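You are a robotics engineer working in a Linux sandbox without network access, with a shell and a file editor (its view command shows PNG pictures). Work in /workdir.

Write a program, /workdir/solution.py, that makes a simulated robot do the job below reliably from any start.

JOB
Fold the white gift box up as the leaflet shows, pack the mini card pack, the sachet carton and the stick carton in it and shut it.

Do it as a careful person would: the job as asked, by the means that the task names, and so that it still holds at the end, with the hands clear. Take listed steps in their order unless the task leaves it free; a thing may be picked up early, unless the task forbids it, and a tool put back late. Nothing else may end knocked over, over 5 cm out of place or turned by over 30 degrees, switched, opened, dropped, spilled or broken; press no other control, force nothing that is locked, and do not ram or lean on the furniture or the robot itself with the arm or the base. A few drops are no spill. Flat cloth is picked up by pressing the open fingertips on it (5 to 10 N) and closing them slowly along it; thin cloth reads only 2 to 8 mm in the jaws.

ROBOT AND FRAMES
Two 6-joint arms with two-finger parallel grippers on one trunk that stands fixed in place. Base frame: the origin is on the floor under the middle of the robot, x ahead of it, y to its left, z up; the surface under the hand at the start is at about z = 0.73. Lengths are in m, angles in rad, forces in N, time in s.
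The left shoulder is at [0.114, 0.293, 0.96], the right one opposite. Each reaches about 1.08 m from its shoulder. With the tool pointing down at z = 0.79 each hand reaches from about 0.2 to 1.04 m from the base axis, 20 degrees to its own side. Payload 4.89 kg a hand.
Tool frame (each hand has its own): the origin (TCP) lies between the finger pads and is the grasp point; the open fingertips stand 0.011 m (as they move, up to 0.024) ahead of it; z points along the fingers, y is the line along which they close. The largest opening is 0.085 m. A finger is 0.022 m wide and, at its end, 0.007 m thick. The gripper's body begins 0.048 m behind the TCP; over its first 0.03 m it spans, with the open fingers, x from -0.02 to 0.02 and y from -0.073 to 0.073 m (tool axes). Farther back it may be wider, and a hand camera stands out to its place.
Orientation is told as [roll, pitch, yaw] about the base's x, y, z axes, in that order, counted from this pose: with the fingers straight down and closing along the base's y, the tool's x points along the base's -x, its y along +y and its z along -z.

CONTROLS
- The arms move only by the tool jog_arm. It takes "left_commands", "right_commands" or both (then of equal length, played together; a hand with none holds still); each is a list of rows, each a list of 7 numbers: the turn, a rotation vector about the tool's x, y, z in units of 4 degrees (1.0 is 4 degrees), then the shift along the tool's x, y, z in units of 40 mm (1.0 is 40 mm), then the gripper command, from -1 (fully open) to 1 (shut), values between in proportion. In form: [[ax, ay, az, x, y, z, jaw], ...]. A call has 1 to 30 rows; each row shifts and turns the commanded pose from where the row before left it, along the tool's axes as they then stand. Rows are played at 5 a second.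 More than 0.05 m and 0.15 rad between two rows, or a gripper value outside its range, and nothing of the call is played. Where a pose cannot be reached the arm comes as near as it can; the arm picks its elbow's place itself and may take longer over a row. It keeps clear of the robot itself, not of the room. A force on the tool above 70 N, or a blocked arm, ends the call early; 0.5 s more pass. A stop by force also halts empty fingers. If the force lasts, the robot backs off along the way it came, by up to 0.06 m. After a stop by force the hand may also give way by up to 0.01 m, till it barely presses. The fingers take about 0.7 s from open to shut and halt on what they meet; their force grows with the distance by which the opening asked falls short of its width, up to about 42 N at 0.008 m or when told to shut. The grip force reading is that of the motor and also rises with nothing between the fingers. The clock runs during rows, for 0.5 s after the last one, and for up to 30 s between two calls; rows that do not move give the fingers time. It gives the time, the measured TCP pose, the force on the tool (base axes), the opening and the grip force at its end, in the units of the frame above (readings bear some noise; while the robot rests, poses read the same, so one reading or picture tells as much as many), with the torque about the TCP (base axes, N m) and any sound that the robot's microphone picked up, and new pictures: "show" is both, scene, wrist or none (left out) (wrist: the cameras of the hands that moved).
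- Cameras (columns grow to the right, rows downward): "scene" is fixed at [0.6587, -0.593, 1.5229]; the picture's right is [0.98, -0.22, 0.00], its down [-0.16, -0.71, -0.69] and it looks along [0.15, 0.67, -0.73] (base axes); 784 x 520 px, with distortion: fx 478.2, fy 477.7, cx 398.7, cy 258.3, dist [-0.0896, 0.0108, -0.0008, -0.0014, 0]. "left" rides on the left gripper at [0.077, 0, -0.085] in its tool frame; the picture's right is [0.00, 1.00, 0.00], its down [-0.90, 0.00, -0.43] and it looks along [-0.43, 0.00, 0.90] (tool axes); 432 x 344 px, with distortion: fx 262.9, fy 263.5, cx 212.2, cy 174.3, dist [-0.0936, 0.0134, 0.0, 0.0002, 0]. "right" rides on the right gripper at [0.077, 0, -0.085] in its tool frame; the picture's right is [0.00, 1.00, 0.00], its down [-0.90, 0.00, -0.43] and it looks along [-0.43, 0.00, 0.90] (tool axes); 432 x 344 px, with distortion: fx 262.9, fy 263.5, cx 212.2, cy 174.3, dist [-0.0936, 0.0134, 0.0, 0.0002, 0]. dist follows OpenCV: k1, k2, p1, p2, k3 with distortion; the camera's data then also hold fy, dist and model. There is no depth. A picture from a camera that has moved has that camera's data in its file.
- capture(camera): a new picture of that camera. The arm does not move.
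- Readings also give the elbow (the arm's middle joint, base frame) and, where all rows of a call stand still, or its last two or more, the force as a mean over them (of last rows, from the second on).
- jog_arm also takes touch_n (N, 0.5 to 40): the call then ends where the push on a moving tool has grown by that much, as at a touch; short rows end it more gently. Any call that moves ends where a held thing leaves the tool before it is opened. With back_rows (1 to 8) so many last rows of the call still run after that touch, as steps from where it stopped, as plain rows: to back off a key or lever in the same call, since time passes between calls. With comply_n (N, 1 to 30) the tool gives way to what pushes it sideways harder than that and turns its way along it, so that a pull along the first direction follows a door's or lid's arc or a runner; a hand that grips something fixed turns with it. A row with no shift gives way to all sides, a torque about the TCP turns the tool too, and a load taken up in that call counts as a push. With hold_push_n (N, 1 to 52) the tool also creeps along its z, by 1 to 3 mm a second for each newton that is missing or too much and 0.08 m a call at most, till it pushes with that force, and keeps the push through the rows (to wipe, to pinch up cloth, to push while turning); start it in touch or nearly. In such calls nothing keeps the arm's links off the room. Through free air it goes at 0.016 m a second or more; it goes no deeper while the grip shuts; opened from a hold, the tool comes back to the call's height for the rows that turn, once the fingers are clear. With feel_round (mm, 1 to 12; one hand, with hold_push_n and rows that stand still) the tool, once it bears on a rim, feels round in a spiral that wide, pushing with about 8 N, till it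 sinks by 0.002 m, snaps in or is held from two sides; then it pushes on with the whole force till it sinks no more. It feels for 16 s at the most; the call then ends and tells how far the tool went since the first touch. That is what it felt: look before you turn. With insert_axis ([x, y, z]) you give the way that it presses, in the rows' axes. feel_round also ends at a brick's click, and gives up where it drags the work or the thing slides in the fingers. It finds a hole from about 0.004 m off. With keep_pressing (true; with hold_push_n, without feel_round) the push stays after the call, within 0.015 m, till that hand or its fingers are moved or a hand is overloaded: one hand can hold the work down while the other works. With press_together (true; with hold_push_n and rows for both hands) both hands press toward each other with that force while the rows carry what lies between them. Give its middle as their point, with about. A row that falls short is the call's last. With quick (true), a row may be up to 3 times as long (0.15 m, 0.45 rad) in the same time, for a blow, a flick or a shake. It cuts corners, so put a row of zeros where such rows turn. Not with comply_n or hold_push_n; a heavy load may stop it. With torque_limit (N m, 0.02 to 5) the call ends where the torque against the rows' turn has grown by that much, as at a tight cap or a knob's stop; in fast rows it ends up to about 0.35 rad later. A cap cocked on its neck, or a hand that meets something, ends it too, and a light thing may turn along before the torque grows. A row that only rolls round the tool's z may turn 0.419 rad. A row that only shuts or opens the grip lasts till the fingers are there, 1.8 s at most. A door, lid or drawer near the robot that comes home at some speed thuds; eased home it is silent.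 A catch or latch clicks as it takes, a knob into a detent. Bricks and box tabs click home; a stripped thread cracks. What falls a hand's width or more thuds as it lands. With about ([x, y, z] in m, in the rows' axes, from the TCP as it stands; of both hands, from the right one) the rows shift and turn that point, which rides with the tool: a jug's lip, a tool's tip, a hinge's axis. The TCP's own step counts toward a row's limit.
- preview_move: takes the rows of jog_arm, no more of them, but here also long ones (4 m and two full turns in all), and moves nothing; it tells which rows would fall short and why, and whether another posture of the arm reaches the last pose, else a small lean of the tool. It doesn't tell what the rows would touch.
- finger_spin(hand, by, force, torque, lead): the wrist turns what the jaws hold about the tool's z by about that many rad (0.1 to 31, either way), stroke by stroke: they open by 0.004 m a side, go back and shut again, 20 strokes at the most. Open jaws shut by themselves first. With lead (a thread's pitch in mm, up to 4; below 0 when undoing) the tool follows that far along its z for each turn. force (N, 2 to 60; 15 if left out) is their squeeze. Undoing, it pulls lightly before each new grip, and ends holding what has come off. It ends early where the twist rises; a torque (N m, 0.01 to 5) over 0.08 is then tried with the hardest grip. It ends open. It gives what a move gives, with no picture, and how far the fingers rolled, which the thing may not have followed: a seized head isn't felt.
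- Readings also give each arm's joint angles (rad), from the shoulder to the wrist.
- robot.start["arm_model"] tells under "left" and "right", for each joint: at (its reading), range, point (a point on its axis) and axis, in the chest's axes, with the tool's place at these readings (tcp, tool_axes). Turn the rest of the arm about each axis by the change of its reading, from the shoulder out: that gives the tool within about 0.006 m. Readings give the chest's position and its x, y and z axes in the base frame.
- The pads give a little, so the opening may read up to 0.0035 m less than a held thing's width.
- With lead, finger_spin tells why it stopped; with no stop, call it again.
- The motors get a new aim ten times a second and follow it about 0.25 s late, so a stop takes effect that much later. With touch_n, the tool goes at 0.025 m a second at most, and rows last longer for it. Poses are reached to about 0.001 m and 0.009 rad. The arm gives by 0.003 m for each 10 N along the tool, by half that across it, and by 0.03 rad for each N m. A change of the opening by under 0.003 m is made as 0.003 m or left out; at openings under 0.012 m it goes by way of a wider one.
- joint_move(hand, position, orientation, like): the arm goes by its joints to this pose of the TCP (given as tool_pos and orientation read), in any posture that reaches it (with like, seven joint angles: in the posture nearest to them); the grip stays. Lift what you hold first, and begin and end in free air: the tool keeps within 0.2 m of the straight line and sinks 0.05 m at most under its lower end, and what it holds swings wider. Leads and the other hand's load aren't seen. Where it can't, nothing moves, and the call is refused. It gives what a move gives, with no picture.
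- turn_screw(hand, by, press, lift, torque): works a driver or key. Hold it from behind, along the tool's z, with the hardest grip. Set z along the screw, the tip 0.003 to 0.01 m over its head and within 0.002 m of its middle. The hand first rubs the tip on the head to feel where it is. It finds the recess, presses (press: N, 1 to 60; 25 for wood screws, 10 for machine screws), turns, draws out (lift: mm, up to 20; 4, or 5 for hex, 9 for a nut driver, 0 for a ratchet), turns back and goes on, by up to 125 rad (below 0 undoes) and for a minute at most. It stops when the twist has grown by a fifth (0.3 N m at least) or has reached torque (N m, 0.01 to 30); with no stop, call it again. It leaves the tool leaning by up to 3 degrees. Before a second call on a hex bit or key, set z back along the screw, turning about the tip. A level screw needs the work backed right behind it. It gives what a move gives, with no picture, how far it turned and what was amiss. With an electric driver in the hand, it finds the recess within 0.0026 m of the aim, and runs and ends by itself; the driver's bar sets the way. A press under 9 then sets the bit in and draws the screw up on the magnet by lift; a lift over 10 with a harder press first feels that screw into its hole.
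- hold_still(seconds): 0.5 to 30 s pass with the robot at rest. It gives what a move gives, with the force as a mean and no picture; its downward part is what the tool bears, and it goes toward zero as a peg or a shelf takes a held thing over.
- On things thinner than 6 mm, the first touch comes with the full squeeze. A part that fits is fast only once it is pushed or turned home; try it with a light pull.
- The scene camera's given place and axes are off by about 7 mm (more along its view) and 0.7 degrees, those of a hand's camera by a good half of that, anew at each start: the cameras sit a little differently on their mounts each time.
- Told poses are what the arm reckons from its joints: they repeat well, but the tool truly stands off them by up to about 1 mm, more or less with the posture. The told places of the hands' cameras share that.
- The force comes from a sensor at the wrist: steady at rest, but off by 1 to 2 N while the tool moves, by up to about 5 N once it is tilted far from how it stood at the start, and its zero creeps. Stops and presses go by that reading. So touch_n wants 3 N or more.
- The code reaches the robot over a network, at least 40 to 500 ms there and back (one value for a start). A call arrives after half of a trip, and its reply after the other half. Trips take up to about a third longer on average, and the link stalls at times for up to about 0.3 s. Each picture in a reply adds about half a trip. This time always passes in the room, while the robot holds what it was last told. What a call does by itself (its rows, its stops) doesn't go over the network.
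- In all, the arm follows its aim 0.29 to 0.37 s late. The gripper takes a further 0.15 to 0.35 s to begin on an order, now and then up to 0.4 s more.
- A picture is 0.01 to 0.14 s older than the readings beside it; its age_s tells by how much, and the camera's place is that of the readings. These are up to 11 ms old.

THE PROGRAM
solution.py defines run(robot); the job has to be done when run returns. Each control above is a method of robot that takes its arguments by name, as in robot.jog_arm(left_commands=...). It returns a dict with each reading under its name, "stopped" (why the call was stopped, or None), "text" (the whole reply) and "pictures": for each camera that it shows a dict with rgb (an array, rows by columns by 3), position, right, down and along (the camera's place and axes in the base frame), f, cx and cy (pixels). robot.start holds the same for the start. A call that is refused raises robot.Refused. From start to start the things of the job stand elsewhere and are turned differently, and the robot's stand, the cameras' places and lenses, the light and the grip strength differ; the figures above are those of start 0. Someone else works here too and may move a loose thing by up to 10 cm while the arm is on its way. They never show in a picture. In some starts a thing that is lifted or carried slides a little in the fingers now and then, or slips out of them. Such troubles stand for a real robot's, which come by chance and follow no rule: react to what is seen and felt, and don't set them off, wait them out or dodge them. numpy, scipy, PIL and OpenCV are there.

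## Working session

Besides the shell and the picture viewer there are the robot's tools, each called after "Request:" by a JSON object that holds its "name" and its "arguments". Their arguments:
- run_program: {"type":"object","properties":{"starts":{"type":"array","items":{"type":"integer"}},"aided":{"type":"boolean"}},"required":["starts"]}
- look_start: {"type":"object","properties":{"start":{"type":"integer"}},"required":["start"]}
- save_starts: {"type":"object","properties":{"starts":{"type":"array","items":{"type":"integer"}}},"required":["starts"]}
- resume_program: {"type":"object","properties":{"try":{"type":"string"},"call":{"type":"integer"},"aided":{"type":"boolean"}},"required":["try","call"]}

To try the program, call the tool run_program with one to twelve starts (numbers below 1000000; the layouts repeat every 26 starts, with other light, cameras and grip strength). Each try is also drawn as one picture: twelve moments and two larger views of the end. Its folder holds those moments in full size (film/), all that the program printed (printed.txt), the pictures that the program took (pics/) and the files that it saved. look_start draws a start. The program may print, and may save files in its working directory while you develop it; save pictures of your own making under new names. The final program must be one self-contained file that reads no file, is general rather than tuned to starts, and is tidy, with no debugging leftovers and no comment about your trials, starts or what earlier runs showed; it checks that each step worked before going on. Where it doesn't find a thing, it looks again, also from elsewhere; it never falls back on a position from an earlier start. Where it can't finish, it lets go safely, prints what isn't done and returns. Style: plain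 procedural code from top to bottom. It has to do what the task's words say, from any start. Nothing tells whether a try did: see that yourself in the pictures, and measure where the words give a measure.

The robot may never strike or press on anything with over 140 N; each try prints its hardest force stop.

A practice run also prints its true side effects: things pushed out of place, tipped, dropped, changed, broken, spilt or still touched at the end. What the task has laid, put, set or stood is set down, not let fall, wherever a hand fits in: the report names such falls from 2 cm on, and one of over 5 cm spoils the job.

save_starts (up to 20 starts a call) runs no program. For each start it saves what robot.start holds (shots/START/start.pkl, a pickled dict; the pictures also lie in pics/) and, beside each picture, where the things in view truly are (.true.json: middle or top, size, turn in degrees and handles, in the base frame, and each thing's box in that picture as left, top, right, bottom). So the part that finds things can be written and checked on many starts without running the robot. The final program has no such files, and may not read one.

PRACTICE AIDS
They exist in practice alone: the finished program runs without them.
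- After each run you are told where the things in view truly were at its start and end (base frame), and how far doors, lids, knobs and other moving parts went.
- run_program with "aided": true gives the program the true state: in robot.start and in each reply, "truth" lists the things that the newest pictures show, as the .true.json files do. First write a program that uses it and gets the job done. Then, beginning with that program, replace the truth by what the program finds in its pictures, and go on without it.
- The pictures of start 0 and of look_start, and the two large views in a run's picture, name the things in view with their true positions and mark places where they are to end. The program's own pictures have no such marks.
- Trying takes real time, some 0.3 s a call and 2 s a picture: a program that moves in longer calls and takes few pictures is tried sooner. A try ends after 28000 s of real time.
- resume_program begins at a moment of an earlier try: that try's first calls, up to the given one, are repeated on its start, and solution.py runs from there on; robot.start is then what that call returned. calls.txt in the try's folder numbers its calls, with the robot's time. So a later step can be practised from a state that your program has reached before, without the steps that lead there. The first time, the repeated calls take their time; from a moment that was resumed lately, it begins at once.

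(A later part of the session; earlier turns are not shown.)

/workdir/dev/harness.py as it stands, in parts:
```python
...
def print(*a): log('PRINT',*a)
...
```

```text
truly, at the end (base frame, m): white gift box middle [0.689, -0.031, 0.731], turned -179.0 degrees; mini card pack middle [0.734, -0.025, 0.741], turned -179.0 degrees; white gift box inside top [0.689, -0.033, 0.733], turned -179.0 degrees; sachet carton middle [0.644, -0.026, 0.741], turned -179.0 degrees; stick carton middle [0.689, -0.083, 0.741], turned -179.0 degrees; white gift box lid middle [0.689, -0.038, 0.789], turned to 92.8 degrees (shut 90.0, open 0.0); white gift box wall top middle [0.688, 0.047, 0.79], turned to 88.3 degrees (shut 90.0, open 0.0); white gift box left lid wing middle [0.785, -0.034, 0.766], turned to 94.8 degrees (shut 90.0, open 0.0); white gift box left side middle [0.791, -0.03, 0.761], turned to 89.4 degrees (shut 90.0, open 0.0); white gift box lid flap middle [0.688, 0.039, 0.763], turned to 87.1 degrees (shut 90.0, open 0.0); white gift box left back ear middle [0.763, -0.109, 0.761], turned to 89.5 degrees (shut 90.0, open 0.0); white gift box inner wall middle [0.688, 0.044, 0.761], turned to 91.0 degrees (shut 90.0, open 0.0); white gift box front wall middle [0.688, 0.051, 0.761], turned to 89.5 degrees (shut 90.0, open 0.0); white gift box back wall middle [0.691, -0.114, 0.761], turned to 87.9 degrees (shut 90.0, open 0.0); white gift box right lid wing middle [0.595, -0.036, 0.766], turned to 97.0 degrees (shut 90.0, open 0.0); white gift box right back ear middle [0.618, -0.111, 0.761], turned to 89.5 degrees (shut 90.0, open 0.0)
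truly, parts that move: white gift box right back ear turns from 90 (shut) to 0 (open) degrees: 0 at the start, -43.8 to 154.4 on the way, 89.5 at the end; white gift box right side turns from 90 (shut) to 0 (open) degrees: 0 at the start, 0 to 150.9 on the way, 89.4 at the end; white gift box right lid wing turns from 90 (shut) to 0 (open) degrees: 0 at the start, 0 to 164.6 on the way, 97 at the end; white gift box back wall turns from 90 (shut) to 0 (open) degrees: -0 at the start, -0.1 to 90.4 on the way, 87.9 at the end; white gift box right front ear turns from 90 (shut) to 0 (open) degrees: -0 at the start, -43.8 to 158 on the way, 89.6 at the end; white gift box lid turns from 90 (shut) to 0 (open) degrees: 0 at the start, -0.5 to 92.8 on the way, 92.8 at the end; white gift box front wall turns from 90 (shut) to 0 (open) degrees: -0 at the start, -0 to 90.5 on the way, 89.5 at the end; white gift box lid flap turns from 90 (shut) to 0 (open) degrees: 0 at the start, 0 to 134.1 on the way, 87.1 at the end
The box is folded, packed and shut.

start 7806: the program ran to its end; ended at 823 s after 293 calls; force stops 0; side effects: none; picture: runs/084_start7806/film.png
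truly, at the start (base frame, m): white gift box middle [0.748, 0.012, 0.731], turned 178.0 degrees; mini card pack middle [0.887, 0.376, 0.742], turned 139.0 degrees; white gift box inside top [0.748, 0.01, 0.733], turned 178.0 degrees; sachet carton middle [0.835, 0.316, 0.742], turned 138.0 degrees; stick carton middle [0.931, 0.427, 0.742], turned 140.0 degrees; white gift box right back ear middle [0.614, -0.091, 0.731], turned to 0.0 degrees (shut 90.0, open 0.0); white gift box right lid wing middle [0.62, -0.203, 0.731], turned to 0.0 degrees (shut 90.0, open 0.0); white gift box right side middle [0.618, 0.017, 0.731], turned to 0.0 degrees (shut 90.0, open 0.0); white gift box back wall middle [0.744, -0.099, 0.731], turned to -0.0 degrees (shut 90.0, open 0.0); white gift box lid middle [0.74, -0.205, 0.731], turned to 0.0 degrees (shut 90.0, open 0.0); white gift box right front ear middle [0.622, 0.124, 0.731], turned to -0.0 degrees (shut 90.0, open 0.0); white gift box lid flap middle [0.736, -0.305, 0.731], turned to 0.0 degrees (shut 90.0, open 0.0); white gift box front wall middle [0.753, 0.122, 0.731], turned to -0.0 degrees (shut 90.0, open 0.0); white gift box wall top middle [0.754, 0.155, 0.731], turned to -0.0 degrees (shut 90.0, open 0.0); white gift box left back ear middle [0.874, -0.101, 0.731], turned to 0.0 degrees (shut 90.0, open 0.0); white gift box left lid wing middle [0.859, -0.213, 0.731], turned to 0.0 degrees (shut 90.0, open 0.0)
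truly, at the end (base frame, m): white gift box middle [0.689, -0.031, 0.731], turned 180.0 degrees; mini card pack middle [0.732, -0.029, 0.741], turned 179.0 degrees; white gift box inside top [0.689, -0.033, 0.733], turned 180.0 degrees; sachet carton middle [0.642, -0.028, 0.741], turned 180.0 degrees; stick carton middle [0.687, -0.086, 0.741], turned 180.0 degrees; white gift box lid middle [0.689, -0.039, 0.789], turned to 92.1 degrees (shut 90.0, open 0.0); white gift box wall top middle [0.689, 0.047, 0.789], turned to 90.6 degrees (shut 90.0, open 0.0); white gift box left lid wing middle [0.784, -0.035, 0.767], turned to 94.2 degrees (shut 90.0, open 0.0); white gift box left side middle [0.791, -0.031, 0.761], turned to 89.5 degrees (shut 90.0, open 0.0); white gift box lid flap middle [0.689, 0.039, 0.765], turned to 87.7 degrees (shut 90.0, open 0.0); white gift box left back ear middle [0.761, -0.11, 0.761], turned to 89.5 degrees (shut 90.0, open 0.0); white gift box inner wall middle [0.689, 0.043, 0.761], turned to 88.7 degrees (shut 90.0, open 0.0); white gift box front wall middle [0.689, 0.05, 0.761], turned to 89.5 degrees (shut 90.0, open 0.0); white gift box back wall middle [0.689, -0.114, 0.761], turned to 87.8 degrees (shut 90.0, open 0.0); white gift box right lid wing middle [0.594, -0.035, 0.767], turned to 95.6 degrees (shut 90.0, open 0.0); white gift box right back ear middle [0.616, -0.11, 0.761], turned to 89.5 degrees (shut 90.0, open 0.0)
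truly, parts that move: white gift box right back ear turns from 90 (shut) to 0 (open) degrees: 0 at the start, -34.3 to 155.1 on the way, 89.5 at the end; white gift box right lid wing turns from 90 (shut) to 0 (open) degrees: 0 at the start, 0 to 162.1 on the way, 95.6 at the end; white gift box right side turns from 90 (shut) to 0 (open) degrees: 0 at the start, 0 to 148.5 on the way, 89.4 at the end; white gift box back wall turns from 90 (shut) to 0 (open) degrees: -0 at the start, -0.1 to 90.4 on the way, 87.8 at the end; white gift box lid turns from 90 (shut) to 0 (open) degrees: 0 at the start, -0.5 to 92.1 on the way, 92.1 at the end; white gift box right front ear turns from 90 (shut) to 0 (open) degrees: -0 at the start, -34.4 to 155.9 on the way, 89.6 at the end; white gift box lid flap turns from 90 (shut) to 0 (open) degrees: 0 at the start, 0 to 133.7 on the way, 87.7 at the end; white gift box front wall turns from 90 (shut) to 0 (open) degrees: -0 at the start, -0 to 90.5 on the way, 89.5 at the end
The box is folded, packed and shut.

start 7807: the program ran to its end; ended at 850 s after 298 calls; force stops 0; side effects: none; picture: runs/084_start7807/film.png
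truly, at the start (base frame, m): white gift box middle [0.803, 0.065, 0.731], turned 163.0 degrees; mini card pack middle [0.844, 0.438, 0.742], turned -95.0 degrees; white gift box inside top [0.803, 0.063, 0.733], turned 163.0 degrees; sachet carton middle [0.924, 0.431, 0.742], turned -96.0 degrees; stick carton middle [0.777, 0.443, 0.742], turned -94.0 degrees; white gift box right back ear middle [0.647, 0.0, 0.731], turned to 0.0 degrees (shut 90.0, open 0.0); white gift box right lid wing middle [0.625, -0.111, 0.731], turned to 0.0 degrees (shut 90.0, open 0.0); white gift box right side middle [0.678, 0.103, 0.731], turned to 0.0 degrees (shut 90.0, open 0.0); white gift box back wall middle [0.771, -0.041, 0.731], turned to -0.0 degrees (shut 90.0, open 0.0); white gift box lid middle [0.741, -0.142, 0.731], turned to 0.0 degrees (shut 90.0, open 0.0); white gift box lid flap middle [0.711, -0.239, 0.731], turned to 0.0 degrees (shut 90.0, open 0.0); white gift box right front ear middle [0.709, 0.206, 0.731], turned to -0.0 degrees (shut 90.0, open 0.0)
truly, at the end (base frame, m): white gift box middle [0.739, -0.03, 0.731], turned -180.0 degrees; mini card pack middle [0.783, -0.027, 0.741], turned -180.0 degrees; white gift box inside top [0.739, -0.031, 0.733], turned -180.0 degrees; sachet carton middle [0.695, -0.028, 0.741], turned -180.0 degrees; stick carton middle [0.737, -0.087, 0.741], turned -1.0 degrees; white gift box lid middle [0.739, -0.037, 0.789], turned to 92.8 degrees (shut 90.0, open 0.0); white gift box wall top middle [0.739, 0.049, 0.789], turned to 90.6 degrees (shut 90.0, open 0.0); white gift box left lid wing middle [0.834, -0.034, 0.766], turned to 93.6 degrees (shut 90.0, open 0.0); white gift box back wall middle [0.739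, -0.112, 0.761], turned to 87.9 degrees (shut 90.0, open 0.0); white gift box left back ear middle [0.811, -0.108, 0.761], turned to 89.5 degrees (shut 90.0, open 0.0); white gift box lid flap middle [0.739, 0.041, 0.763], turned to 87.1 degrees (shut 90.0, open 0.0); white gift box left side middle [0.841, -0.03, 0.761], turned to 89.5 degrees (shut 90.0, open 0.0); white gift box inner wall middle [0.739, 0.045, 0.761], turned to 88.6 degrees (shut 90.0, open 0.0); white gift box right lid wing middle [0.644, -0.034, 0.766], turned to 95.3 degrees (shut 90.0, open 0.0); white gift box front wall middle [0.739, 0.052, 0.761], turned to 89.5 degrees (shut 90.0, open 0.0); white gift box right back ear middle [0.666, -0.108, 0.761], turned to 89.5 degrees (shut 90.0, open 0.0)
truly, parts that move: white gift box right back ear turns from 90 (shut) to 0 (open) degrees: 0 at the start, -28.2 to 155.1 on the way, 89.5 at the end; white gift box right lid wing turns from 90 (shut) to 0 (open) degrees: 0 at the start, 0 to 161.6 on the way, 95.3 at the end; white gift box right side turns from 90 (shut) to 0 (open) degrees: 0 at the start, 0 to 147.1 on the way, 89.4 at the end; white gift box back wall turns from 90 (shut) to 0 (open) degrees: -0 at the start, -0.1 to 90.4 on the way, 87.9 at the end; white gift box lid turns from 90 (shut) to 0 (open) degrees: 0 at the start, -0.6 to 92.8 on the way, 92.8 at the end; white gift box lid flap turns from 90 (shut) to 0 (open) degrees: 0 at the start, 0 to 134.6 on the way, 87.1 at the end; white gift box right front ear turns from 90 (shut) to 0 (open) degrees: -0 at the start, -28.3 to 155.9 on the way, 89.6 at the end; white gift box left lid wing turns from 90 (shut) to 0 (open) degrees: 0 at the start, 0 to 158.9 on the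 way, 93.6 at the end
Trouble: the stick carton is not in the fingers
The box is folded, packed and shut.

start 7808: the program ran to its end; ended at 854 s after 291 calls; force stops 0; side effects: none; picture: runs/084_start7808/film.png
truly, at the start (base frame, m): white gift box middle [0.782, 0.043, 0.731], turned -157.0 degrees; mini card pack middle [0.863, 0.374, 0.742], turned 106.0 degrees; white gift box inside top [0.783, 0.042, 0.733], turned -157.0 degrees; sachet carton middle [0.786, 0.352, 0.742], turned 105.0 degrees; stick carton middle [0.928, 0.391, 0.742], turned 107.0 degrees; white gift box right side middle [0.662, -0.007, 0.731], turned to 0.0 degrees (shut 90.0, open 0.0); white gift box right back ear middle [0.704, -0.107, 0.731], turned to 0.0 degrees (shut 90.0, open 0.0); white gift box right front ear middle [0.62, 0.092, 0.731], turned to -0.0 degrees (shut 90.0, open 0.0); white gift box back wall middle [0.826, -0.059, 0.731], turned to -0.0 degrees (shut 90.0, open 0.0); white gift box right lid wing middle [0.758, -0.205, 0.731], turned to 0.0 degrees (shut 90.0, open 0.0); white gift box front wall middle [0.739, 0.145, 0.731], turned to -0.0 degrees (shut 90.0, open 0.0); white gift box lid middle [0.867, -0.156, 0.731], turned to 0.0 degrees (shut 90.0, open 0.0); white gift box wall top middle [0.727, 0.175, 0.731], turned to -0.0 degrees (shut 90.0, open 0.0); white gift box inner wall middle [0.714, 0.205, 0.731], turned to -0.0 degrees (shut 90.0, open 0.0); white gift box left side middle [0.903, 0.094, 0.731], turned to 0.0 degrees (shut 90.0, open 0.0); white gift box left back ear middle [0.945, -0.005, 0.731], turned to 0.0 degrees (shut 90.0, open 0.0)
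truly, at the end (base frame, m): white gift box middle [0.74, -0.029, 0.731], turned -180.0 degrees; mini card pack middle [0.785, -0.025, 0.741], turned -180.0 degrees; white gift box inside top [0.74, -0.031, 0.733], turned -180.0 degrees; sachet carton middle [0.698, -0.025, 0.741], turned -179.0 degrees; stick carton middle [0.742, -0.085, 0.741], turned -180.0 degrees; white gift box lid middle [0.74, -0.035, 0.787], turned to 92.8 degrees (shut 90.0, open 0.0); white gift box wall top middle [0.74, 0.049, 0.789], turned to 91.1 degrees (shut 90.0, open 0.0); white gift box back wall middle [0.74, -0.111, 0.761], turned to 89.0 degrees (shut 90.0, open 0.0); white gift box left lid wing middle [0.835, -0.032, 0.765], turned to 94.6 degrees (shut 90.0, open 0.0); white gift box left back ear middle [0.813, -0.107, 0.761], turned to 89.5 degrees (shut 90.0, open 0.0); white gift box left side middle [0.842, -0.029, 0.761], turned to 89.5 degrees (shut 90.0, open 0.0); white gift box lid flap middle [0.74, 0.042, 0.76], turned to 87.2 degrees (shut 90.0, open 0.0); white gift box inner wall middle [0.74, 0.046, 0.761], turned to 88.2 degrees (shut 90.0, open 0.0); white gift box right lid wing middle [0.646, -0.033, 0.765], turned to 96.6 degrees (shut 90.0, open 0.0); white gift box right back ear middle [0.668, -0.107, 0.761], turned to 90.9 degrees (shut 90.0, open 0.0); white gift box front wall middle [0.74, 0.053, 0.761], turned to 89.5 degrees (shut 90.0, open 0.0)
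truly, parts that move: white gift box right side turns from 90 (shut) to 0 (open) degrees: 0 at the start, 0 to 151.3 on the way, 89.5 at the end; white gift box right back ear turns from 90 (shut) to 0 (open) degrees: 0 at the start, -45.1 to 157.1 on the way, 90.9 at the end; white gift box right front ear turns from 90 (shut) to 0 (open) degrees: -0 at the start, -45.2 to 155.5 on the way, 89.6 at the end; white gift box back wall turns from 90 (shut) to 0 (open) degrees: -0 at the start, -0.1 to 90.4 on the way, 89 at the end; white gift box right lid wing turns from 90 (shut) to 0 (open) degrees: 0 at the start, 0 to 163.8 on the way, 96.6 at the end; white gift box front wall turns from 90 (shut) to 0 (open) degrees: -0 at the start, -0 to 90.4 on the way, 89.5 at the end; white gift box lid turns from 90 (shut) to 0 (open) degrees: 0 at the start, -0.6 to 92.8 on the way, 92.8 at the end; white gift box wall top turns from 90 (shut) to 0 (open) degrees: -0 at the start, -0 to 97.2 on the way, 91.1 at the end
The box is folded, packed and shut.

start 7809: the program ran to its end; ended at 888 s after 301 calls; force stops 0; side effects: none; picture: runs/084_start7809/film.png
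truly, at the start (base frame, m): white gift box middle [0.656, -0.39, 0.731], turned 139.0 degrees; mini card pack middle [0.929, -0.084, 0.742], turned 153.0 degrees; white gift box inside top [0.655, -0.392, 0.733], turned 139.0 degrees; sachet carton middle [0.893, -0.155, 0.742], turned 152.0 degrees; stick carton middle [0.96, -0.024, 0.742], turned 154.0 degrees; white gift box back wall middle [0.583, -0.474, 0.731], turned to -0.0 degrees (shut 90.0, open 0.0); white gift box right back ear middle [0.487, -0.386, 0.731], turned to 0.0 degrees (shut 90.0, open 0.0); white gift box right side middle [0.557, -0.305, 0.731], turned to 0.0 degrees (shut 90.0, open 0.0); white gift box lid middle [0.513, -0.553, 0.731], turned to 0.0 degrees (shut 90.0, open 0.0); white gift box right lid wing middle [0.421, -0.477, 0.731], turned to 0.0 degrees (shut 90.0, open 0.0); white gift box left back ear middle [0.683, -0.557, 0.731], turned to 0.0 degrees (shut 90.0, open 0.0); white gift box left side middle [0.754, -0.476, 0.731], turned to 0.0 degrees (shut 90.0, open 0.0); white gift box front wall middle [0.729, -0.307, 0.731], turned to -0.0 degrees (shut 90.0, open 0.0); white gift box left lid wing middle [0.601, -0.635, 0.731], turned to 0.0 degrees (shut 90.0, open 0.0); white gift box right front ear middle [0.628, -0.224, 0.731], turned to -0.0 degrees (shut 90.0, open 0.0); white gift box wall top middle [0.75, -0.283, 0.731], turned to -0.0 degrees (shut 90.0, open 0.0)
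truly, at the end (base frame, m): white gift box middle [0.66, -0.311, 0.731], turned 136.0 degrees; mini card pack middle [0.696, -0.341, 0.741], turned 136.0 degrees; white gift box inside top [0.659, -0.313, 0.733], turned 136.0 degrees; stick carton middle [0.621, -0.349, 0.741], turned 135.0 degrees; white gift box lid middle [0.655, -0.316, 0.789], turned to 92.8 degrees (shut 90.0, open 0.0); white gift box wall top middle [0.715, -0.255, 0.79], turned to 88.9 degrees (shut 90.0, open 0.0); white gift box left lid wing middle [0.725, -0.381, 0.766], turned to 94.5 degrees (shut 90.0, open 0.0); white gift box left side middle [0.733, -0.383, 0.761], turned to 89.5 degrees (shut 90.0, open 0.0); white gift box lid flap middle [0.709, -0.261, 0.763], turned to 87.0 degrees (shut 90.0, open 0.0); white gift box back wall middle [0.602, -0.371, 0.761], turned to 87.9 degrees (shut 90.0, open 0.0); white gift box left front ear middle [0.767, -0.306, 0.761], turned to 89.6 degrees (shut 90.0, open 0.0); white gift box inner wall middle [0.712, -0.258, 0.761], turned to 90.3 degrees (shut 90.0, open 0.0); white gift box front wall middle [0.717, -0.253, 0.761], turned to 89.5 degrees (shut 90.0, open 0.0); white gift box right front ear middle [0.663, -0.205, 0.761], turned to 89.6 degrees (shut 90.0, open 0.0); white gift box right side middle [0.587, -0.24, 0.761], turned to 89.6 degrees (shut 90.0, open 0.0); gift tray middle [0.924, -0.094, 0.736], turned 153.0 degrees
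truly, parts that move: white gift box back wall turns from 90 (shut) to 0 (open) degrees: -0 at the start, -0.2 to 90.5 on the way, 87.9 at the end; white gift box right back ear turns from 90 (shut) to 0 (open) degrees: 0 at the start, -36.7 to 157.3 on the way, 89.6 at the end; white gift box right side turns from 90 (shut) to 0 (open) degrees: 0 at the start, 0 to 149.1 on the way, 89.6 at the end; white gift box lid turns from 90 (shut) to 0 (open) degrees: 0 at the start, -0.7 to 93.1 on the way, 92.8 at the end; white gift box right lid wing turns from 90 (shut) to 0 (open) degrees: 0 at the start, 0 to 160.9 on the way, 94.9 at the end; white gift box left back ear turns from 90 (shut) to 0 (open) degrees: 0 at the start, -31.9 to 153.6 on the way, 89.5 at the end; white gift box left side turns from 90 (shut) to 0 (open) degrees: 0 at the start, 0 to 148 on the way, 89.5 at the end; white gift box front wall turns from 90 (shut) to 0 (open) degrees: -0 at the start, -0 to 90.4 on the way, 89.5 at the end
The box is folded, packed and shut.

start 7810: the program ran to its end; ended at 818 s after 288 calls; force stops 0; side effects: none; picture: runs/084_start7810/film.png
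truly, at the start (base frame, m): white gift box middle [0.779, 0.053, 0.731], turned 165.0 degrees; mini card pack middle [0.906, 0.329, 0.742], turned 78.0 degrees; white gift box inside top [0.779, 0.051, 0.733], turned 165.0 degrees; sachet carton middle [0.828, 0.345, 0.742], turned 77.0 degrees; stick carton middle [0.972, 0.315, 0.742], turned 79.0 degrees; white gift box right front ear middle [0.682, 0.191, 0.731], turned to -0.0 degrees (shut 90.0, open 0.0); white gift box right lid wing middle [0.606, -0.127, 0.731], turned to 0.0 degrees (shut 90.0, open 0.0); white gift box right back ear middle [0.625, -0.016, 0.731], turned to 0.0 degrees (shut 90.0, open 0.0); white gift box inner wall middle [0.826, 0.221, 0.731], turned to -0.0 degrees (shut 90.0, open 0.0); white gift box lid middle [0.722, -0.156, 0.731], turned to 0.0 degrees (shut 90.0, open 0.0); white gift box lid flap middle [0.695, -0.253, 0.731], turned to 0.0 degrees (shut 90.0, open 0.0); white gift box wall top middle [0.817, 0.191, 0.731], turned to -0.0 degrees (shut 90.0, open 0.0); gift tray middle [0.894, 0.331, 0.736], turned 78.0 degrees; white gift box front wall middle [0.808, 0.16, 0.731], turned to -0.0 degrees (shut 90.0, open 0.0); white gift box right side middle [0.653, 0.087, 0.731], turned to -0.0 degrees (shut 90.0, open 0.0); white gift box back wall middle [0.75, -0.054, 0.731], turned to -0.0 degrees (shut 90.0, open 0.0)
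truly, at the end (base frame, m): white gift box middle [0.74, -0.031, 0.731], turned -180.0 degrees; mini card pack middle [0.788, -0.029, 0.741], turned 0.0 degrees; white gift box inside top [0.74, -0.033, 0.733], turned -180.0 degrees; sachet carton middle [0.695, -0.028, 0.741], turned 0.0 degrees; stick carton middle [0.738, -0.086, 0.741], turned 0.0 degrees; white gift box lid middle [0.74, -0.038, 0.788], turned to 92.9 degrees (shut 90.0, open 0.0); white gift box wall top middle [0.74, 0.047, 0.79], turned to 88.5 degrees (shut 90.0, open 0.0); white gift box left lid wing middle [0.835, -0.035, 0.765], turned to 95.2 degrees (shut 90.0, open 0.0); white gift box back wall middle [0.74, -0.114, 0.761], turned to 88.3 degrees (shut 90.0, open 0.0); white gift box left back ear middle [0.812, -0.11, 0.761], turned to 89.5 degrees (shut 90.0, open 0.0); white gift box lid flap middle [0.74, 0.039, 0.762], turned to 87.0 degrees (shut 90.0, open 0.0); white gift box left side middle [0.842, -0.031, 0.761], turned to 89.5 degrees (shut 90.0, open 0.0); white gift box inner wall middle [0.74, 0.043, 0.761], turned to 90.8 degrees (shut 90.0, open 0.0); white gift box front wall middle [0.74, 0.051, 0.761], turned to 89.5 degrees (shut 90.0, open 0.0); white gift box right lid wing middle [0.645, -0.035, 0.765], turned to 95.7 degrees (shut 90.0, open 0.0); white gift box right back ear middle [0.667, -0.109, 0.761], turned to 90.8 degrees (shut 90.0, open 0.0)
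truly, parts that move: white gift box right front ear turns from 90 (shut) to 0 (open) degrees: -0 at the start, -29.3 to 155.2 on the way, 89.6 at the end; white gift box right lid wing turns from 90 (shut) to 0 (open) degrees: 0 at the start, 0 to 162.3 on the way, 95.7 at the end; white gift box right back ear turns from 90 (shut) to 0 (open) degrees: 0 at the start, -29.2 to 157.4 on the way, 90.8 at the end; white gift box inner wall turns from 90 (shut) to 0 (open) degrees: -0 at the start, -0 to 109.2 on the way, 90.8 at the end; white gift box lid turns from 90 (shut) to 0 (open) degrees: 0 at the start, -0.5 to 92.9 on the way, 92.9 at the end; white gift box lid flap turns from 90 (shut) to 0 (open) degrees: 0 at the start, 0 to 134.2 on the way, 87 at the end; white gift box wall top turns from 90 (shut) to 0 (open) degrees: -0 at the start, -0 to 96.7 on the way, 88.5 at the end; white gift box front wall turns from 90 (shut) to 0 (open) degrees: -0 at the start, -0 to 90.4 on the way, 89.5 at the end
The box is folded, packed and shut.

start 7821: the program ran to its end; ended at 826 s after 288 calls; force stops 0; side effects: none; picture: runs/084_start7821/film.png
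truly, at the start (base frame, m): white gift box middle [0.792, -0.005, 0.731], turned -176.0 degrees; mini card pack middle [0.787, 0.353, 0.742], turned 149.0 degrees; white gift box inside top [0.792, -0.007, 0.733], turned -176.0 degrees; sachet carton middle [0.746, 0.284, 0.742], turned 148.0 degrees; stick carton middle [0.821, 0.41, 0.742], turned 150.0 degrees; white gift box right back ear middle [0.67, -0.122, 0.731], turned to 0.0 degrees (shut 90.0, open 0.0); white gift box right lid wing middle [0.689, -0.233, 0.731], turned to 0.0 degrees (shut 90.0, open 0.0); white gift box right side middle [0.662, -0.015, 0.731], turned to 0.0 degrees (shut 90.0, open 0.0); white gift box back wall middle [0.8, -0.116, 0.731], turned to -0.0 degrees (shut 90.0, open 0.0); white gift box right front ear middle [0.654, 0.093, 0.731], turned to -0.0 degrees (shut 90.0, open 0.0); white gift box lid middle [0.808, -0.221, 0.731], turned to 0.0 degrees (shut 90.0, open 0.0); gift tray middle [0.781, 0.342, 0.736], turned 149.0 degrees; white gift box lid flap middle [0.815, -0.322, 0.731], turned to 0.0 degrees (shut 90.0, open 0.0)
truly, at the end (base frame, m): white gift box middle [0.689, -0.033, 0.731], turned -180.0 degrees; mini card pack middle [0.735, -0.03, 0.741], turned -180.0 degrees; white gift box inside top [0.689, -0.035, 0.733], turned -180.0 degrees; sachet carton middle [0.647, -0.03, 0.741], turned -180.0 degrees; stick carton middle [0.689, -0.088, 0.741], turned 180.0 degrees; white gift box lid middle [0.689, -0.04, 0.79], turned to 91.6 degrees (shut 90.0, open 0.0); white gift box wall top middle [0.689, 0.045, 0.789], turned to 90.8 degrees (shut 90.0, open 0.0); white gift box left lid wing middle [0.784, -0.036, 0.768], turned to 95.2 degrees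 (shut 90.0, open 0.0); white gift box left side middle [0.791, -0.033, 0.761], turned to 89.5 degrees (shut 90.0, open 0.0); white gift box lid flap middle [0.689, 0.037, 0.766], turned to 88.2 degrees (shut 90.0, open 0.0); white gift box left back ear middle [0.762, -0.111, 0.761], turned to 89.5 degrees (shut 90.0, open 0.0); white gift box inner wall middle [0.689, 0.041, 0.761], turned to 88.5 degrees (shut 90.0, open 0.0); white gift box back wall middle [0.689, -0.116, 0.761], turned to 87.8 degrees (shut 90.0, open 0.0); white gift box front wall middle [0.689, 0.049, 0.761], turned to 89.5 degrees (shut 90.0, open 0.0); white gift box right lid wing middle [0.594, -0.037, 0.768], turned to 95.3 degrees (shut 90.0, open 0.0); white gift box right back ear middle [0.617, -0.112, 0.761], turned to 89.5 degrees (shut 90.0, open 0.0)
truly, parts that move: white gift box right back ear turns from 90 (shut) to 0 (open) degrees: 0 at the start, -35.9 to 155.3 on the way, 89.5 at the end; white gift box right lid wing turns from 90 (shut) to 0 (open) degrees: 0 at the start, 0 to 161.8 on the way, 95.3 at the end; white gift box right side turns from 90 (shut) to 0 (open) degrees: 0 at the start, 0 to 148.9 on the way, 89.3 at the end; white gift box back wall turns from 90 (shut) to 0 (open) degrees: -0 at the start, -0.1 to 90.4 on the way, 87.8 at the end; white gift box right front ear turns from 90 (shut) to 0 (open) degrees: -0 at the start, -36 to 157.8 on the way, 89.6 at the end; white gift box lid turns from 90 (shut) to 0 (open) degrees: 0 at the start, -0.5 to 91.6 on the way, 91.6 at the end; white gift box lid flap turns from 90 (shut) to 0 (open) degrees: 0 at the start, 0 to 134.1 on the way, 88.2 at the end; white gift box left lid wing turns from 90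 (shut) to 0 (open) degrees: 0 at the start, 0 to 161.7 on the way, 95.2 at the end
The box is folded, packed and shut.
```

```bash
cd /workdir; python -c "
from PIL import Image,ImageDraw
import glob,os
a=sorted(glob.glob('runs/084_start7807/pics/*.png')); print([os.path.basename(x) for x in a[-16:]])
fs=a[-13:-2]+[sorted(glob.glob('runs/084_start7809/pics/*.png'))[-2]]
im=Image.new('RGB',(324*4,258*3))
for i,f in enumerate(fs):
    t=Image.open(f).resize((324,258)); ImageDraw.Draw(t).text((4,4),f.split('start')[1],fill='red'); im.paste(t,(324*(i%4),258*(i//4)))
im.save('/tmp/m.png')"
```

```text
['265_left.png', '267_left.png', '276_left.png', '278_left.png', '280_left.png', '282_left.png', '284_left.png', '286_left.png', '293_left.png', '295_left.png', '297_left.png', '306_left.png', '308_left.png', '310_left.png', '314_right.png', '346_right.png']
```

View /tmp/m.png

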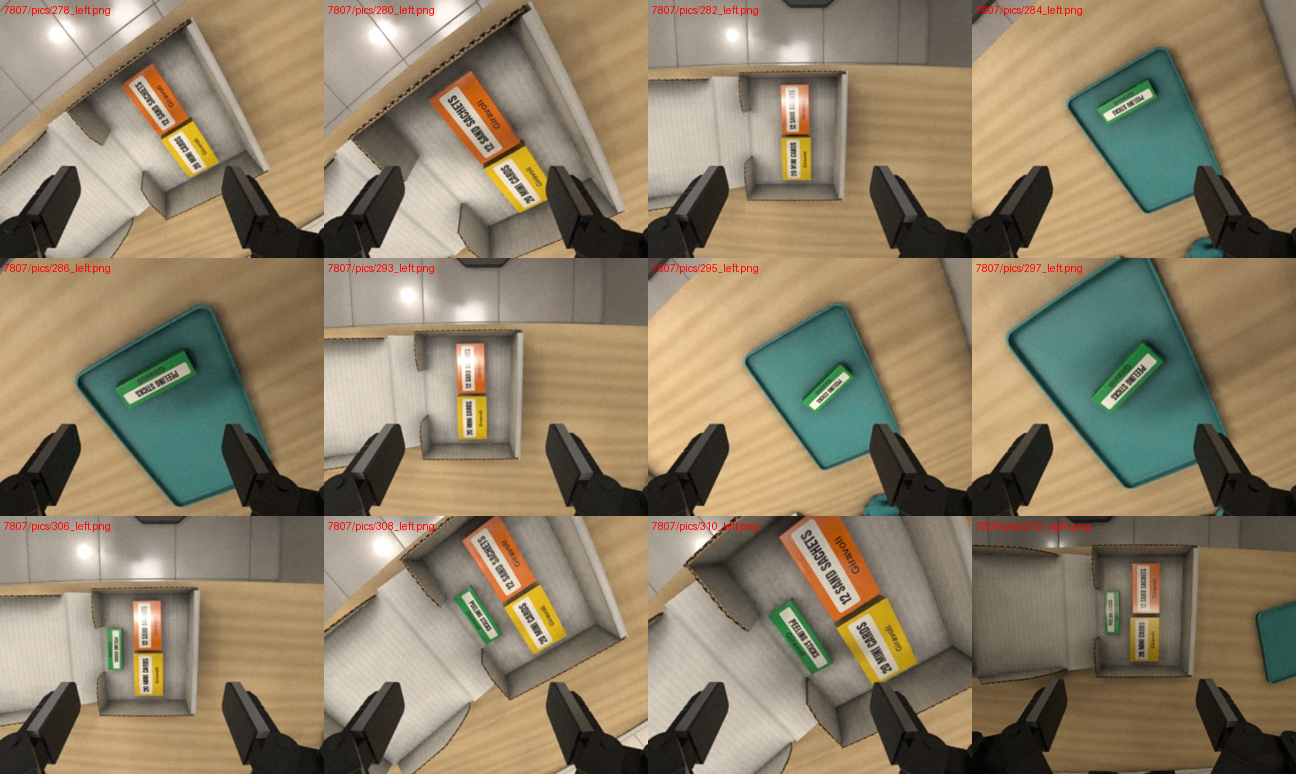

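```bash
cd /workdir && cmp solution.py bak/final4/solution.py && echo "is final4"; grep -n -i -E "note\(|open\(|pickle|truth|\bstart [0-9]|trial|debug|TODO|layout" solution.py; grep -n "print(" solution.py; grep -n "#" solution.py | grep -v -- "-----" | cut -c1-150
```

```text
is final4
898:            print("Trouble:", trouble)
1246:                print("Trouble:", trouble)
1347:            print("Trouble:", trouble)
1420:            print(f"The {hand} hand could not be lifted:", trouble)
1429:            print("Stopped:", trouble)
1430:            print("Not done:", ", ".join(name for name, _ in STEPS[number:]))
1433:    print("The box is folded, packed and shut.")
14:# Box frame, in mm: origin under the middle of the base, +x toward the side
15:# that faces the robot, +y toward the lid, +z up from the table.
23:WRIST_OFFSET = 134.0  # of the wrist from the upright plane of the arm
25:SIDE_LIMITS, EAR_LIMITS = (82, 98), (83, 101)  # degrees at which the front wall can roll over them
26:EDGE_INSET = 60.0    # from the table's edge to the base's middle, so that the near side stands out
27:ELBOW_ROOM = 525.0   # that the left arm needs between the box and the table's left end
28:GRASP_REACH = 922.0  # from the shoulder, with the fingers about plumb
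29:LANDING = 1.2        # mm a row at which a fingertip may meet the table
30:FORK = 70.0          # opening of the hand that shuts the lid
32:# Length and width of each item, and where it goes in the box.
36:# Grips to try in turn: across an item's width (1) or length (0), and how far from its middle.
38:# Colours as the logarithms of red and of blue over green, counted from the white card's.
39:# The last two only keep other things from being taken for an item or the tray.
341:# Panels with few edges of their own are judged by those that they carry too.
843:    # The edge bears on the finger's shank, which is thicker than its tip.
```

Request:
{"name": "run_program", "arguments": {"starts": [7811,7812,7813,7814,7815,7816,7817,7818,7820,7822,7823,7825]}}

```text
start 7811: the program ran to its end; ended at 809 s after 292 calls; force stops 0; side effects: none; picture: runs/085_start7811/film.png
truly, at the start (base frame, m): white gift box middle [0.754, 0.051, 0.731], turned -166.0 degrees; mini card pack middle [0.754, 0.411, 0.742], turned -29.0 degrees; white gift box inside top [0.754, 0.05, 0.733], turned -166.0 degrees; sachet carton middle [0.793, 0.481, 0.742], turned -30.0 degrees; stick carton middle [0.722, 0.352, 0.742], turned -28.0 degrees; white gift box right back ear middle [0.653, -0.085, 0.731], turned to 0.0 degrees (shut 90.0, open 0.0); white gift box right side middle [0.627, 0.02, 0.731], turned to 0.0 degrees (shut 90.0, open 0.0); gift tray middle [0.76, 0.421, 0.736], turned -29.0 degrees; white gift box right lid wing middle [0.691, -0.191, 0.731], turned to 0.0 degrees (shut 90.0, open 0.0); white gift box right front ear middle [0.601, 0.124, 0.731], turned to -0.0 degrees (shut 90.0, open 0.0); white gift box inner wall middle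 [0.711, 0.221, 0.731], turned to -0.0 degrees (shut 90.0, open 0.0); white gift box back wall middle [0.781, -0.056, 0.731], turned to -0.0 degrees (shut 90.0, open 0.0); white gift box wall top middle [0.719, 0.19, 0.731], turned to -0.0 degrees (shut 90.0, open 0.0); white gift box lid middle [0.806, -0.159, 0.731], turned to 0.0 degrees (shut 90.0, open 0.0); white gift box front wall middle [0.727, 0.159, 0.731], turned to -0.0 degrees (shut 90.0, open 0.0); white gift box lid flap middle [0.831, -0.256, 0.731], turned to 0.0 degrees (shut 90.0, open 0.0)
truly, at the end (base frame, m): white gift box middle [0.69, -0.03, 0.731], turned -179.0 degrees; mini card pack middle [0.734, -0.024, 0.741], turned 0.0 degrees; white gift box inside top [0.69, -0.032, 0.733], turned -179.0 degrees; sachet carton middle [0.648, -0.027, 0.741], turned 1.0 degrees; stick carton middle [0.69, -0.084, 0.741], turned 1.0 degrees; white gift box lid middle [0.69, -0.035, 0.787], turned to 92.7 degrees (shut 90.0, open 0.0); white gift box wall top middle [0.689, 0.049, 0.79], turned to 89.4 degrees (shut 90.0, open 0.0); white gift box left lid wing middle [0.785, -0.032, 0.764], turned to 94.6 degrees (shut 90.0, open 0.0); white gift box left side middle [0.791, -0.029, 0.761], turned to 89.5 degrees (shut 90.0, open 0.0); white gift box left back ear middle [0.763, -0.108, 0.761], turned to 89.6 degrees (shut 90.0, open 0.0); white gift box inner wall middle [0.689, 0.045, 0.761], turned to 89.9 degrees (shut 90.0, open 0.0); white gift box lid flap middle [0.689, 0.041, 0.759], turned to 87.3 degrees (shut 90.0, open 0.0); white gift box back wall middle [0.69, -0.112, 0.761], turned to 89.4 degrees (shut 90.0, open 0.0); white gift box front wall middle [0.689, 0.052, 0.761],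 turned to 89.5 degrees (shut 90.0, open 0.0); white gift box right lid wing middle [0.595, -0.034, 0.764], turned to 95.2 degrees (shut 90.0, open 0.0); white gift box right back ear middle [0.618, -0.109, 0.761], turned to 89.6 degrees (shut 90.0, open 0.0)
truly, parts that move: white gift box right back ear turns from 90 (shut) to 0 (open) degrees: 0 at the start, -43.4 to 153.5 on the way, 89.6 at the end; white gift box right side turns from 90 (shut) to 0 (open) degrees: 0 at the start, 0 to 150.8 on the way, 89.5 at the end; white gift box right lid wing turns from 90 (shut) to 0 (open) degrees: 0 at the start, 0 to 161.6 on the way, 95.2 at the end; white gift box right front ear turns from 90 (shut) to 0 (open) degrees: -0 at the start, -43.5 to 154.6 on the way, 89.6 at the end; white gift box inner wall turns from 90 (shut) to 0 (open) degrees: -0 at the start, -0 to 108.4 on the way, 89.9 at the end; white gift box back wall turns from 90 (shut) to 0 (open) degrees: -0 at the start, -0.1 to 90.4 on the way, 89.4 at the end; white gift box wall top turns from 90 (shut) to 0 (open) degrees: -0 at the start, -0 to 97.4 on the way, 89.4 at the end; white gift box lid turns from 90 (shut) to 0 (open) degrees: 0 at the start, -0.6 to 92.7 on the way, 92.7 at the end
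The box is folded, packed and shut.

start 7812: the program ran to its end; ended at 824 s after 290 calls; force stops 0; side effects: none; picture: runs/085_start7812/film.png
truly, at the start (base frame, m): white gift box middle [0.806, 0.021, 0.731], turned 167.0 degrees; mini card pack middle [0.891, 0.336, 0.742], turned 94.0 degrees; white gift box inside top [0.806, 0.019, 0.733], turned 167.0 degrees; sachet carton middle [0.812, 0.33, 0.742], turned 93.0 degrees; stick carton middle [0.958, 0.341, 0.742], turned 95.0 degrees; white gift box right back ear middle [0.656, -0.055, 0.731], turned to 0.0 degrees (shut 90.0, open 0.0); white gift box right lid wing middle [0.642, -0.167, 0.731], turned to 0.0 degrees (shut 90.0, open 0.0); white gift box back wall middle [0.782, -0.087, 0.731], turned to -0.0 degrees (shut 90.0, open 0.0); white gift box right side middle [0.679, 0.05, 0.731], turned to 0.0 degrees (shut 90.0, open 0.0); white gift box lid middle [0.759, -0.19, 0.731], turned to 0.0 degrees (shut 90.0, open 0.0); white gift box lid flap middle [0.737, -0.288, 0.731], turned to 0.0 degrees (shut 90.0, open 0.0); white gift box right front ear middle [0.703, 0.155, 0.731], turned to -0.0 degrees (shut 90.0, open 0.0); white gift box left back ear middle [0.91, -0.113, 0.731], turned to 0.0 degrees (shut 90.0, open 0.0); white gift box left lid wing middle [0.875, -0.219, 0.731], turned to 0.0 degrees (shut 90.0, open 0.0); white gift box front wall middle [0.831, 0.129, 0.731], turned to -0.0 degrees (shut 90.0, open 0.0); white gift box left side middle [0.934, -0.008, 0.731], turned to 0.0 degrees (shut 90.0, open 0.0)
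truly, at the end (base frame, m): white gift box middle [0.689, -0.032, 0.731], turned 180.0 degrees; mini card pack middle [0.731, -0.029, 0.741], turned 180.0 degrees; white gift box inside top [0.689, -0.034, 0.733], turned 180.0 degrees; sachet carton middle [0.642, -0.029, 0.741], turned 180.0 degrees; stick carton middle [0.686, -0.088, 0.741], turned 180.0 degrees; white gift box lid middle [0.688, -0.039, 0.789], turned to 92.1 degrees (shut 90.0, open 0.0); white gift box wall top middle [0.689, 0.047, 0.79], turned to 88.1 degrees (shut 90.0, open 0.0); white gift box left lid wing middle [0.784, -0.035, 0.766], turned to 94.7 degrees (shut 90.0, open 0.0); white gift box left side middle [0.79, -0.032, 0.761], turned to 89.7 degrees (shut 90.0, open 0.0); white gift box lid flap middle [0.689, 0.039, 0.764], turned to 87.8 degrees (shut 90.0, open 0.0); white gift box left back ear middle [0.761, -0.111, 0.761], turned to 89.5 degrees (shut 90.0, open 0.0); white gift box inner wall middle [0.689, 0.043, 0.761], turned to 91.2 degrees (shut 90.0, open 0.0); white gift box back wall middle [0.688, -0.114, 0.761], turned to 88.4 degrees (shut 90.0, open 0.0); white gift box front wall middle [0.689, 0.05, 0.761], turned to 89.5 degrees (shut 90.0, open 0.0); white gift box right lid wing middle [0.594, -0.035, 0.766], turned to 95.1 degrees (shut 90.0, open 0.0); white gift box right back ear middle [0.616, -0.11, 0.761], turned to 89.5 degrees (shut 90.0, open 0.0)
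truly, parts that move: white gift box right back ear turns from 90 (shut) to 0 (open) degrees: 0 at the start, -27.9 to 156.1 on the way, 89.5 at the end; white gift box right lid wing turns from 90 (shut) to 0 (open) degrees: 0 at the start, 0 to 161.5 on the way, 95.1 at the end; white gift box back wall turns from 90 (shut) to 0 (open) degrees: -0 at the start, -0.1 to 90.4 on the way, 88.4 at the end; white gift box right side turns from 90 (shut) to 0 (open) degrees: 0 at the start, 0 to 147 on the way, 89.3 at the end; white gift box lid turns from 90 (shut) to 0 (open) degrees: 0 at the start, -0.5 to 92.1 on the way, 92.1 at the end; white gift box lid flap turns from 90 (shut) to 0 (open) degrees: 0 at the start, 0 to 134.1 on the way, 87.8 at the end; white gift box right front ear turns from 90 (shut) to 0 (open) degrees: -0 at the start, -27.9 to 155.5 on the way, 89.6 at the end; white gift box left back ear turns from 90 (shut) to 0 (open) degrees: 0 at the start, -27.9 to 150.8 on the way, 89.5 at the end
The box is folded, packed and shut.

start 7813: the program ran to its end; ended at 834 s after 298 calls; force stops 0; side effects: none; picture: runs/085_start7813/film.png
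truly, at the start (base frame, m): white gift box middle [0.786, 0.074, 0.731], turned 170.0 degrees; mini card pack middle [0.856, 0.401, 0.742], turned 92.0 degrees; white gift box inside top [0.785, 0.072, 0.733], turned 170.0 degrees; sachet carton middle [0.776, 0.398, 0.742], turned 91.0 degrees; stick carton middle [0.923, 0.404, 0.742], turned 93.0 degrees; white gift box right back ear middle [0.639, -0.01, 0.731], turned to 0.0 degrees (shut 90.0, open 0.0); white gift box right lid wing middle [0.632, -0.123, 0.731], turned to 0.0 degrees (shut 90.0, open 0.0); white gift box right side middle [0.657, 0.096, 0.731], turned to 0.0 degrees (shut 90.0, open 0.0); white gift box back wall middle [0.767, -0.035, 0.731], turned to -0.0 degrees (shut 90.0, open 0.0); white gift box lid middle [0.75, -0.139, 0.731], turned to 0.0 degrees (shut 90.0, open 0.0); white gift box right front ear middle [0.675, 0.202, 0.731], turned to -0.0 degrees (shut 90.0, open 0.0); white gift box lid flap middle [0.733, -0.239, 0.731], turned to 0.0 degrees (shut 90.0, open 0.0)
truly, at the end (base frame, m): white gift box middle [0.739, -0.031, 0.731], turned 180.0 degrees; mini card pack middle [0.784, -0.028, 0.741], turned -180.0 degrees; white gift box inside top [0.739, -0.033, 0.733], turned 180.0 degrees; sachet carton middle [0.695, -0.027, 0.741], turned 179.0 degrees; stick carton middle [0.741, -0.086, 0.741], turned 0.0 degrees; white gift box lid middle [0.739, -0.038, 0.79], turned to 92.0 degrees (shut 90.0, open 0.0); white gift box wall top middle [0.739, 0.047, 0.789], turned to 92.1 degrees (shut 90.0, open 0.0); white gift box left lid wing middle [0.834, -0.035, 0.767], turned to 95.5 degrees (shut 90.0, open 0.0); white gift box back wall middle [0.739, -0.114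, 0.761], turned to 87.8 degrees (shut 90.0, open 0.0); white gift box lid flap middle [0.739, 0.039, 0.765], turned to 87.8 degrees (shut 90.0, open 0.0); white gift box left back ear middle [0.811, -0.11, 0.761], turned to 89.5 degrees (shut 90.0, open 0.0); white gift box left side middle [0.841, -0.031, 0.761], turned to 89.5 degrees (shut 90.0, open 0.0); white gift box inner wall middle [0.739, 0.044, 0.761], turned to 87.1 degrees (shut 90.0, open 0.0); white gift box right lid wing middle [0.644, -0.035, 0.767], turned to 95.5 degrees (shut 90.0, open 0.0); white gift box front wall middle [0.739, 0.051, 0.761], turned to 89.5 degrees (shut 90.0, open 0.0); white gift box right back ear middle [0.666, -0.109, 0.761], turned to 89.5 degrees (shut 90.0, open 0.0)
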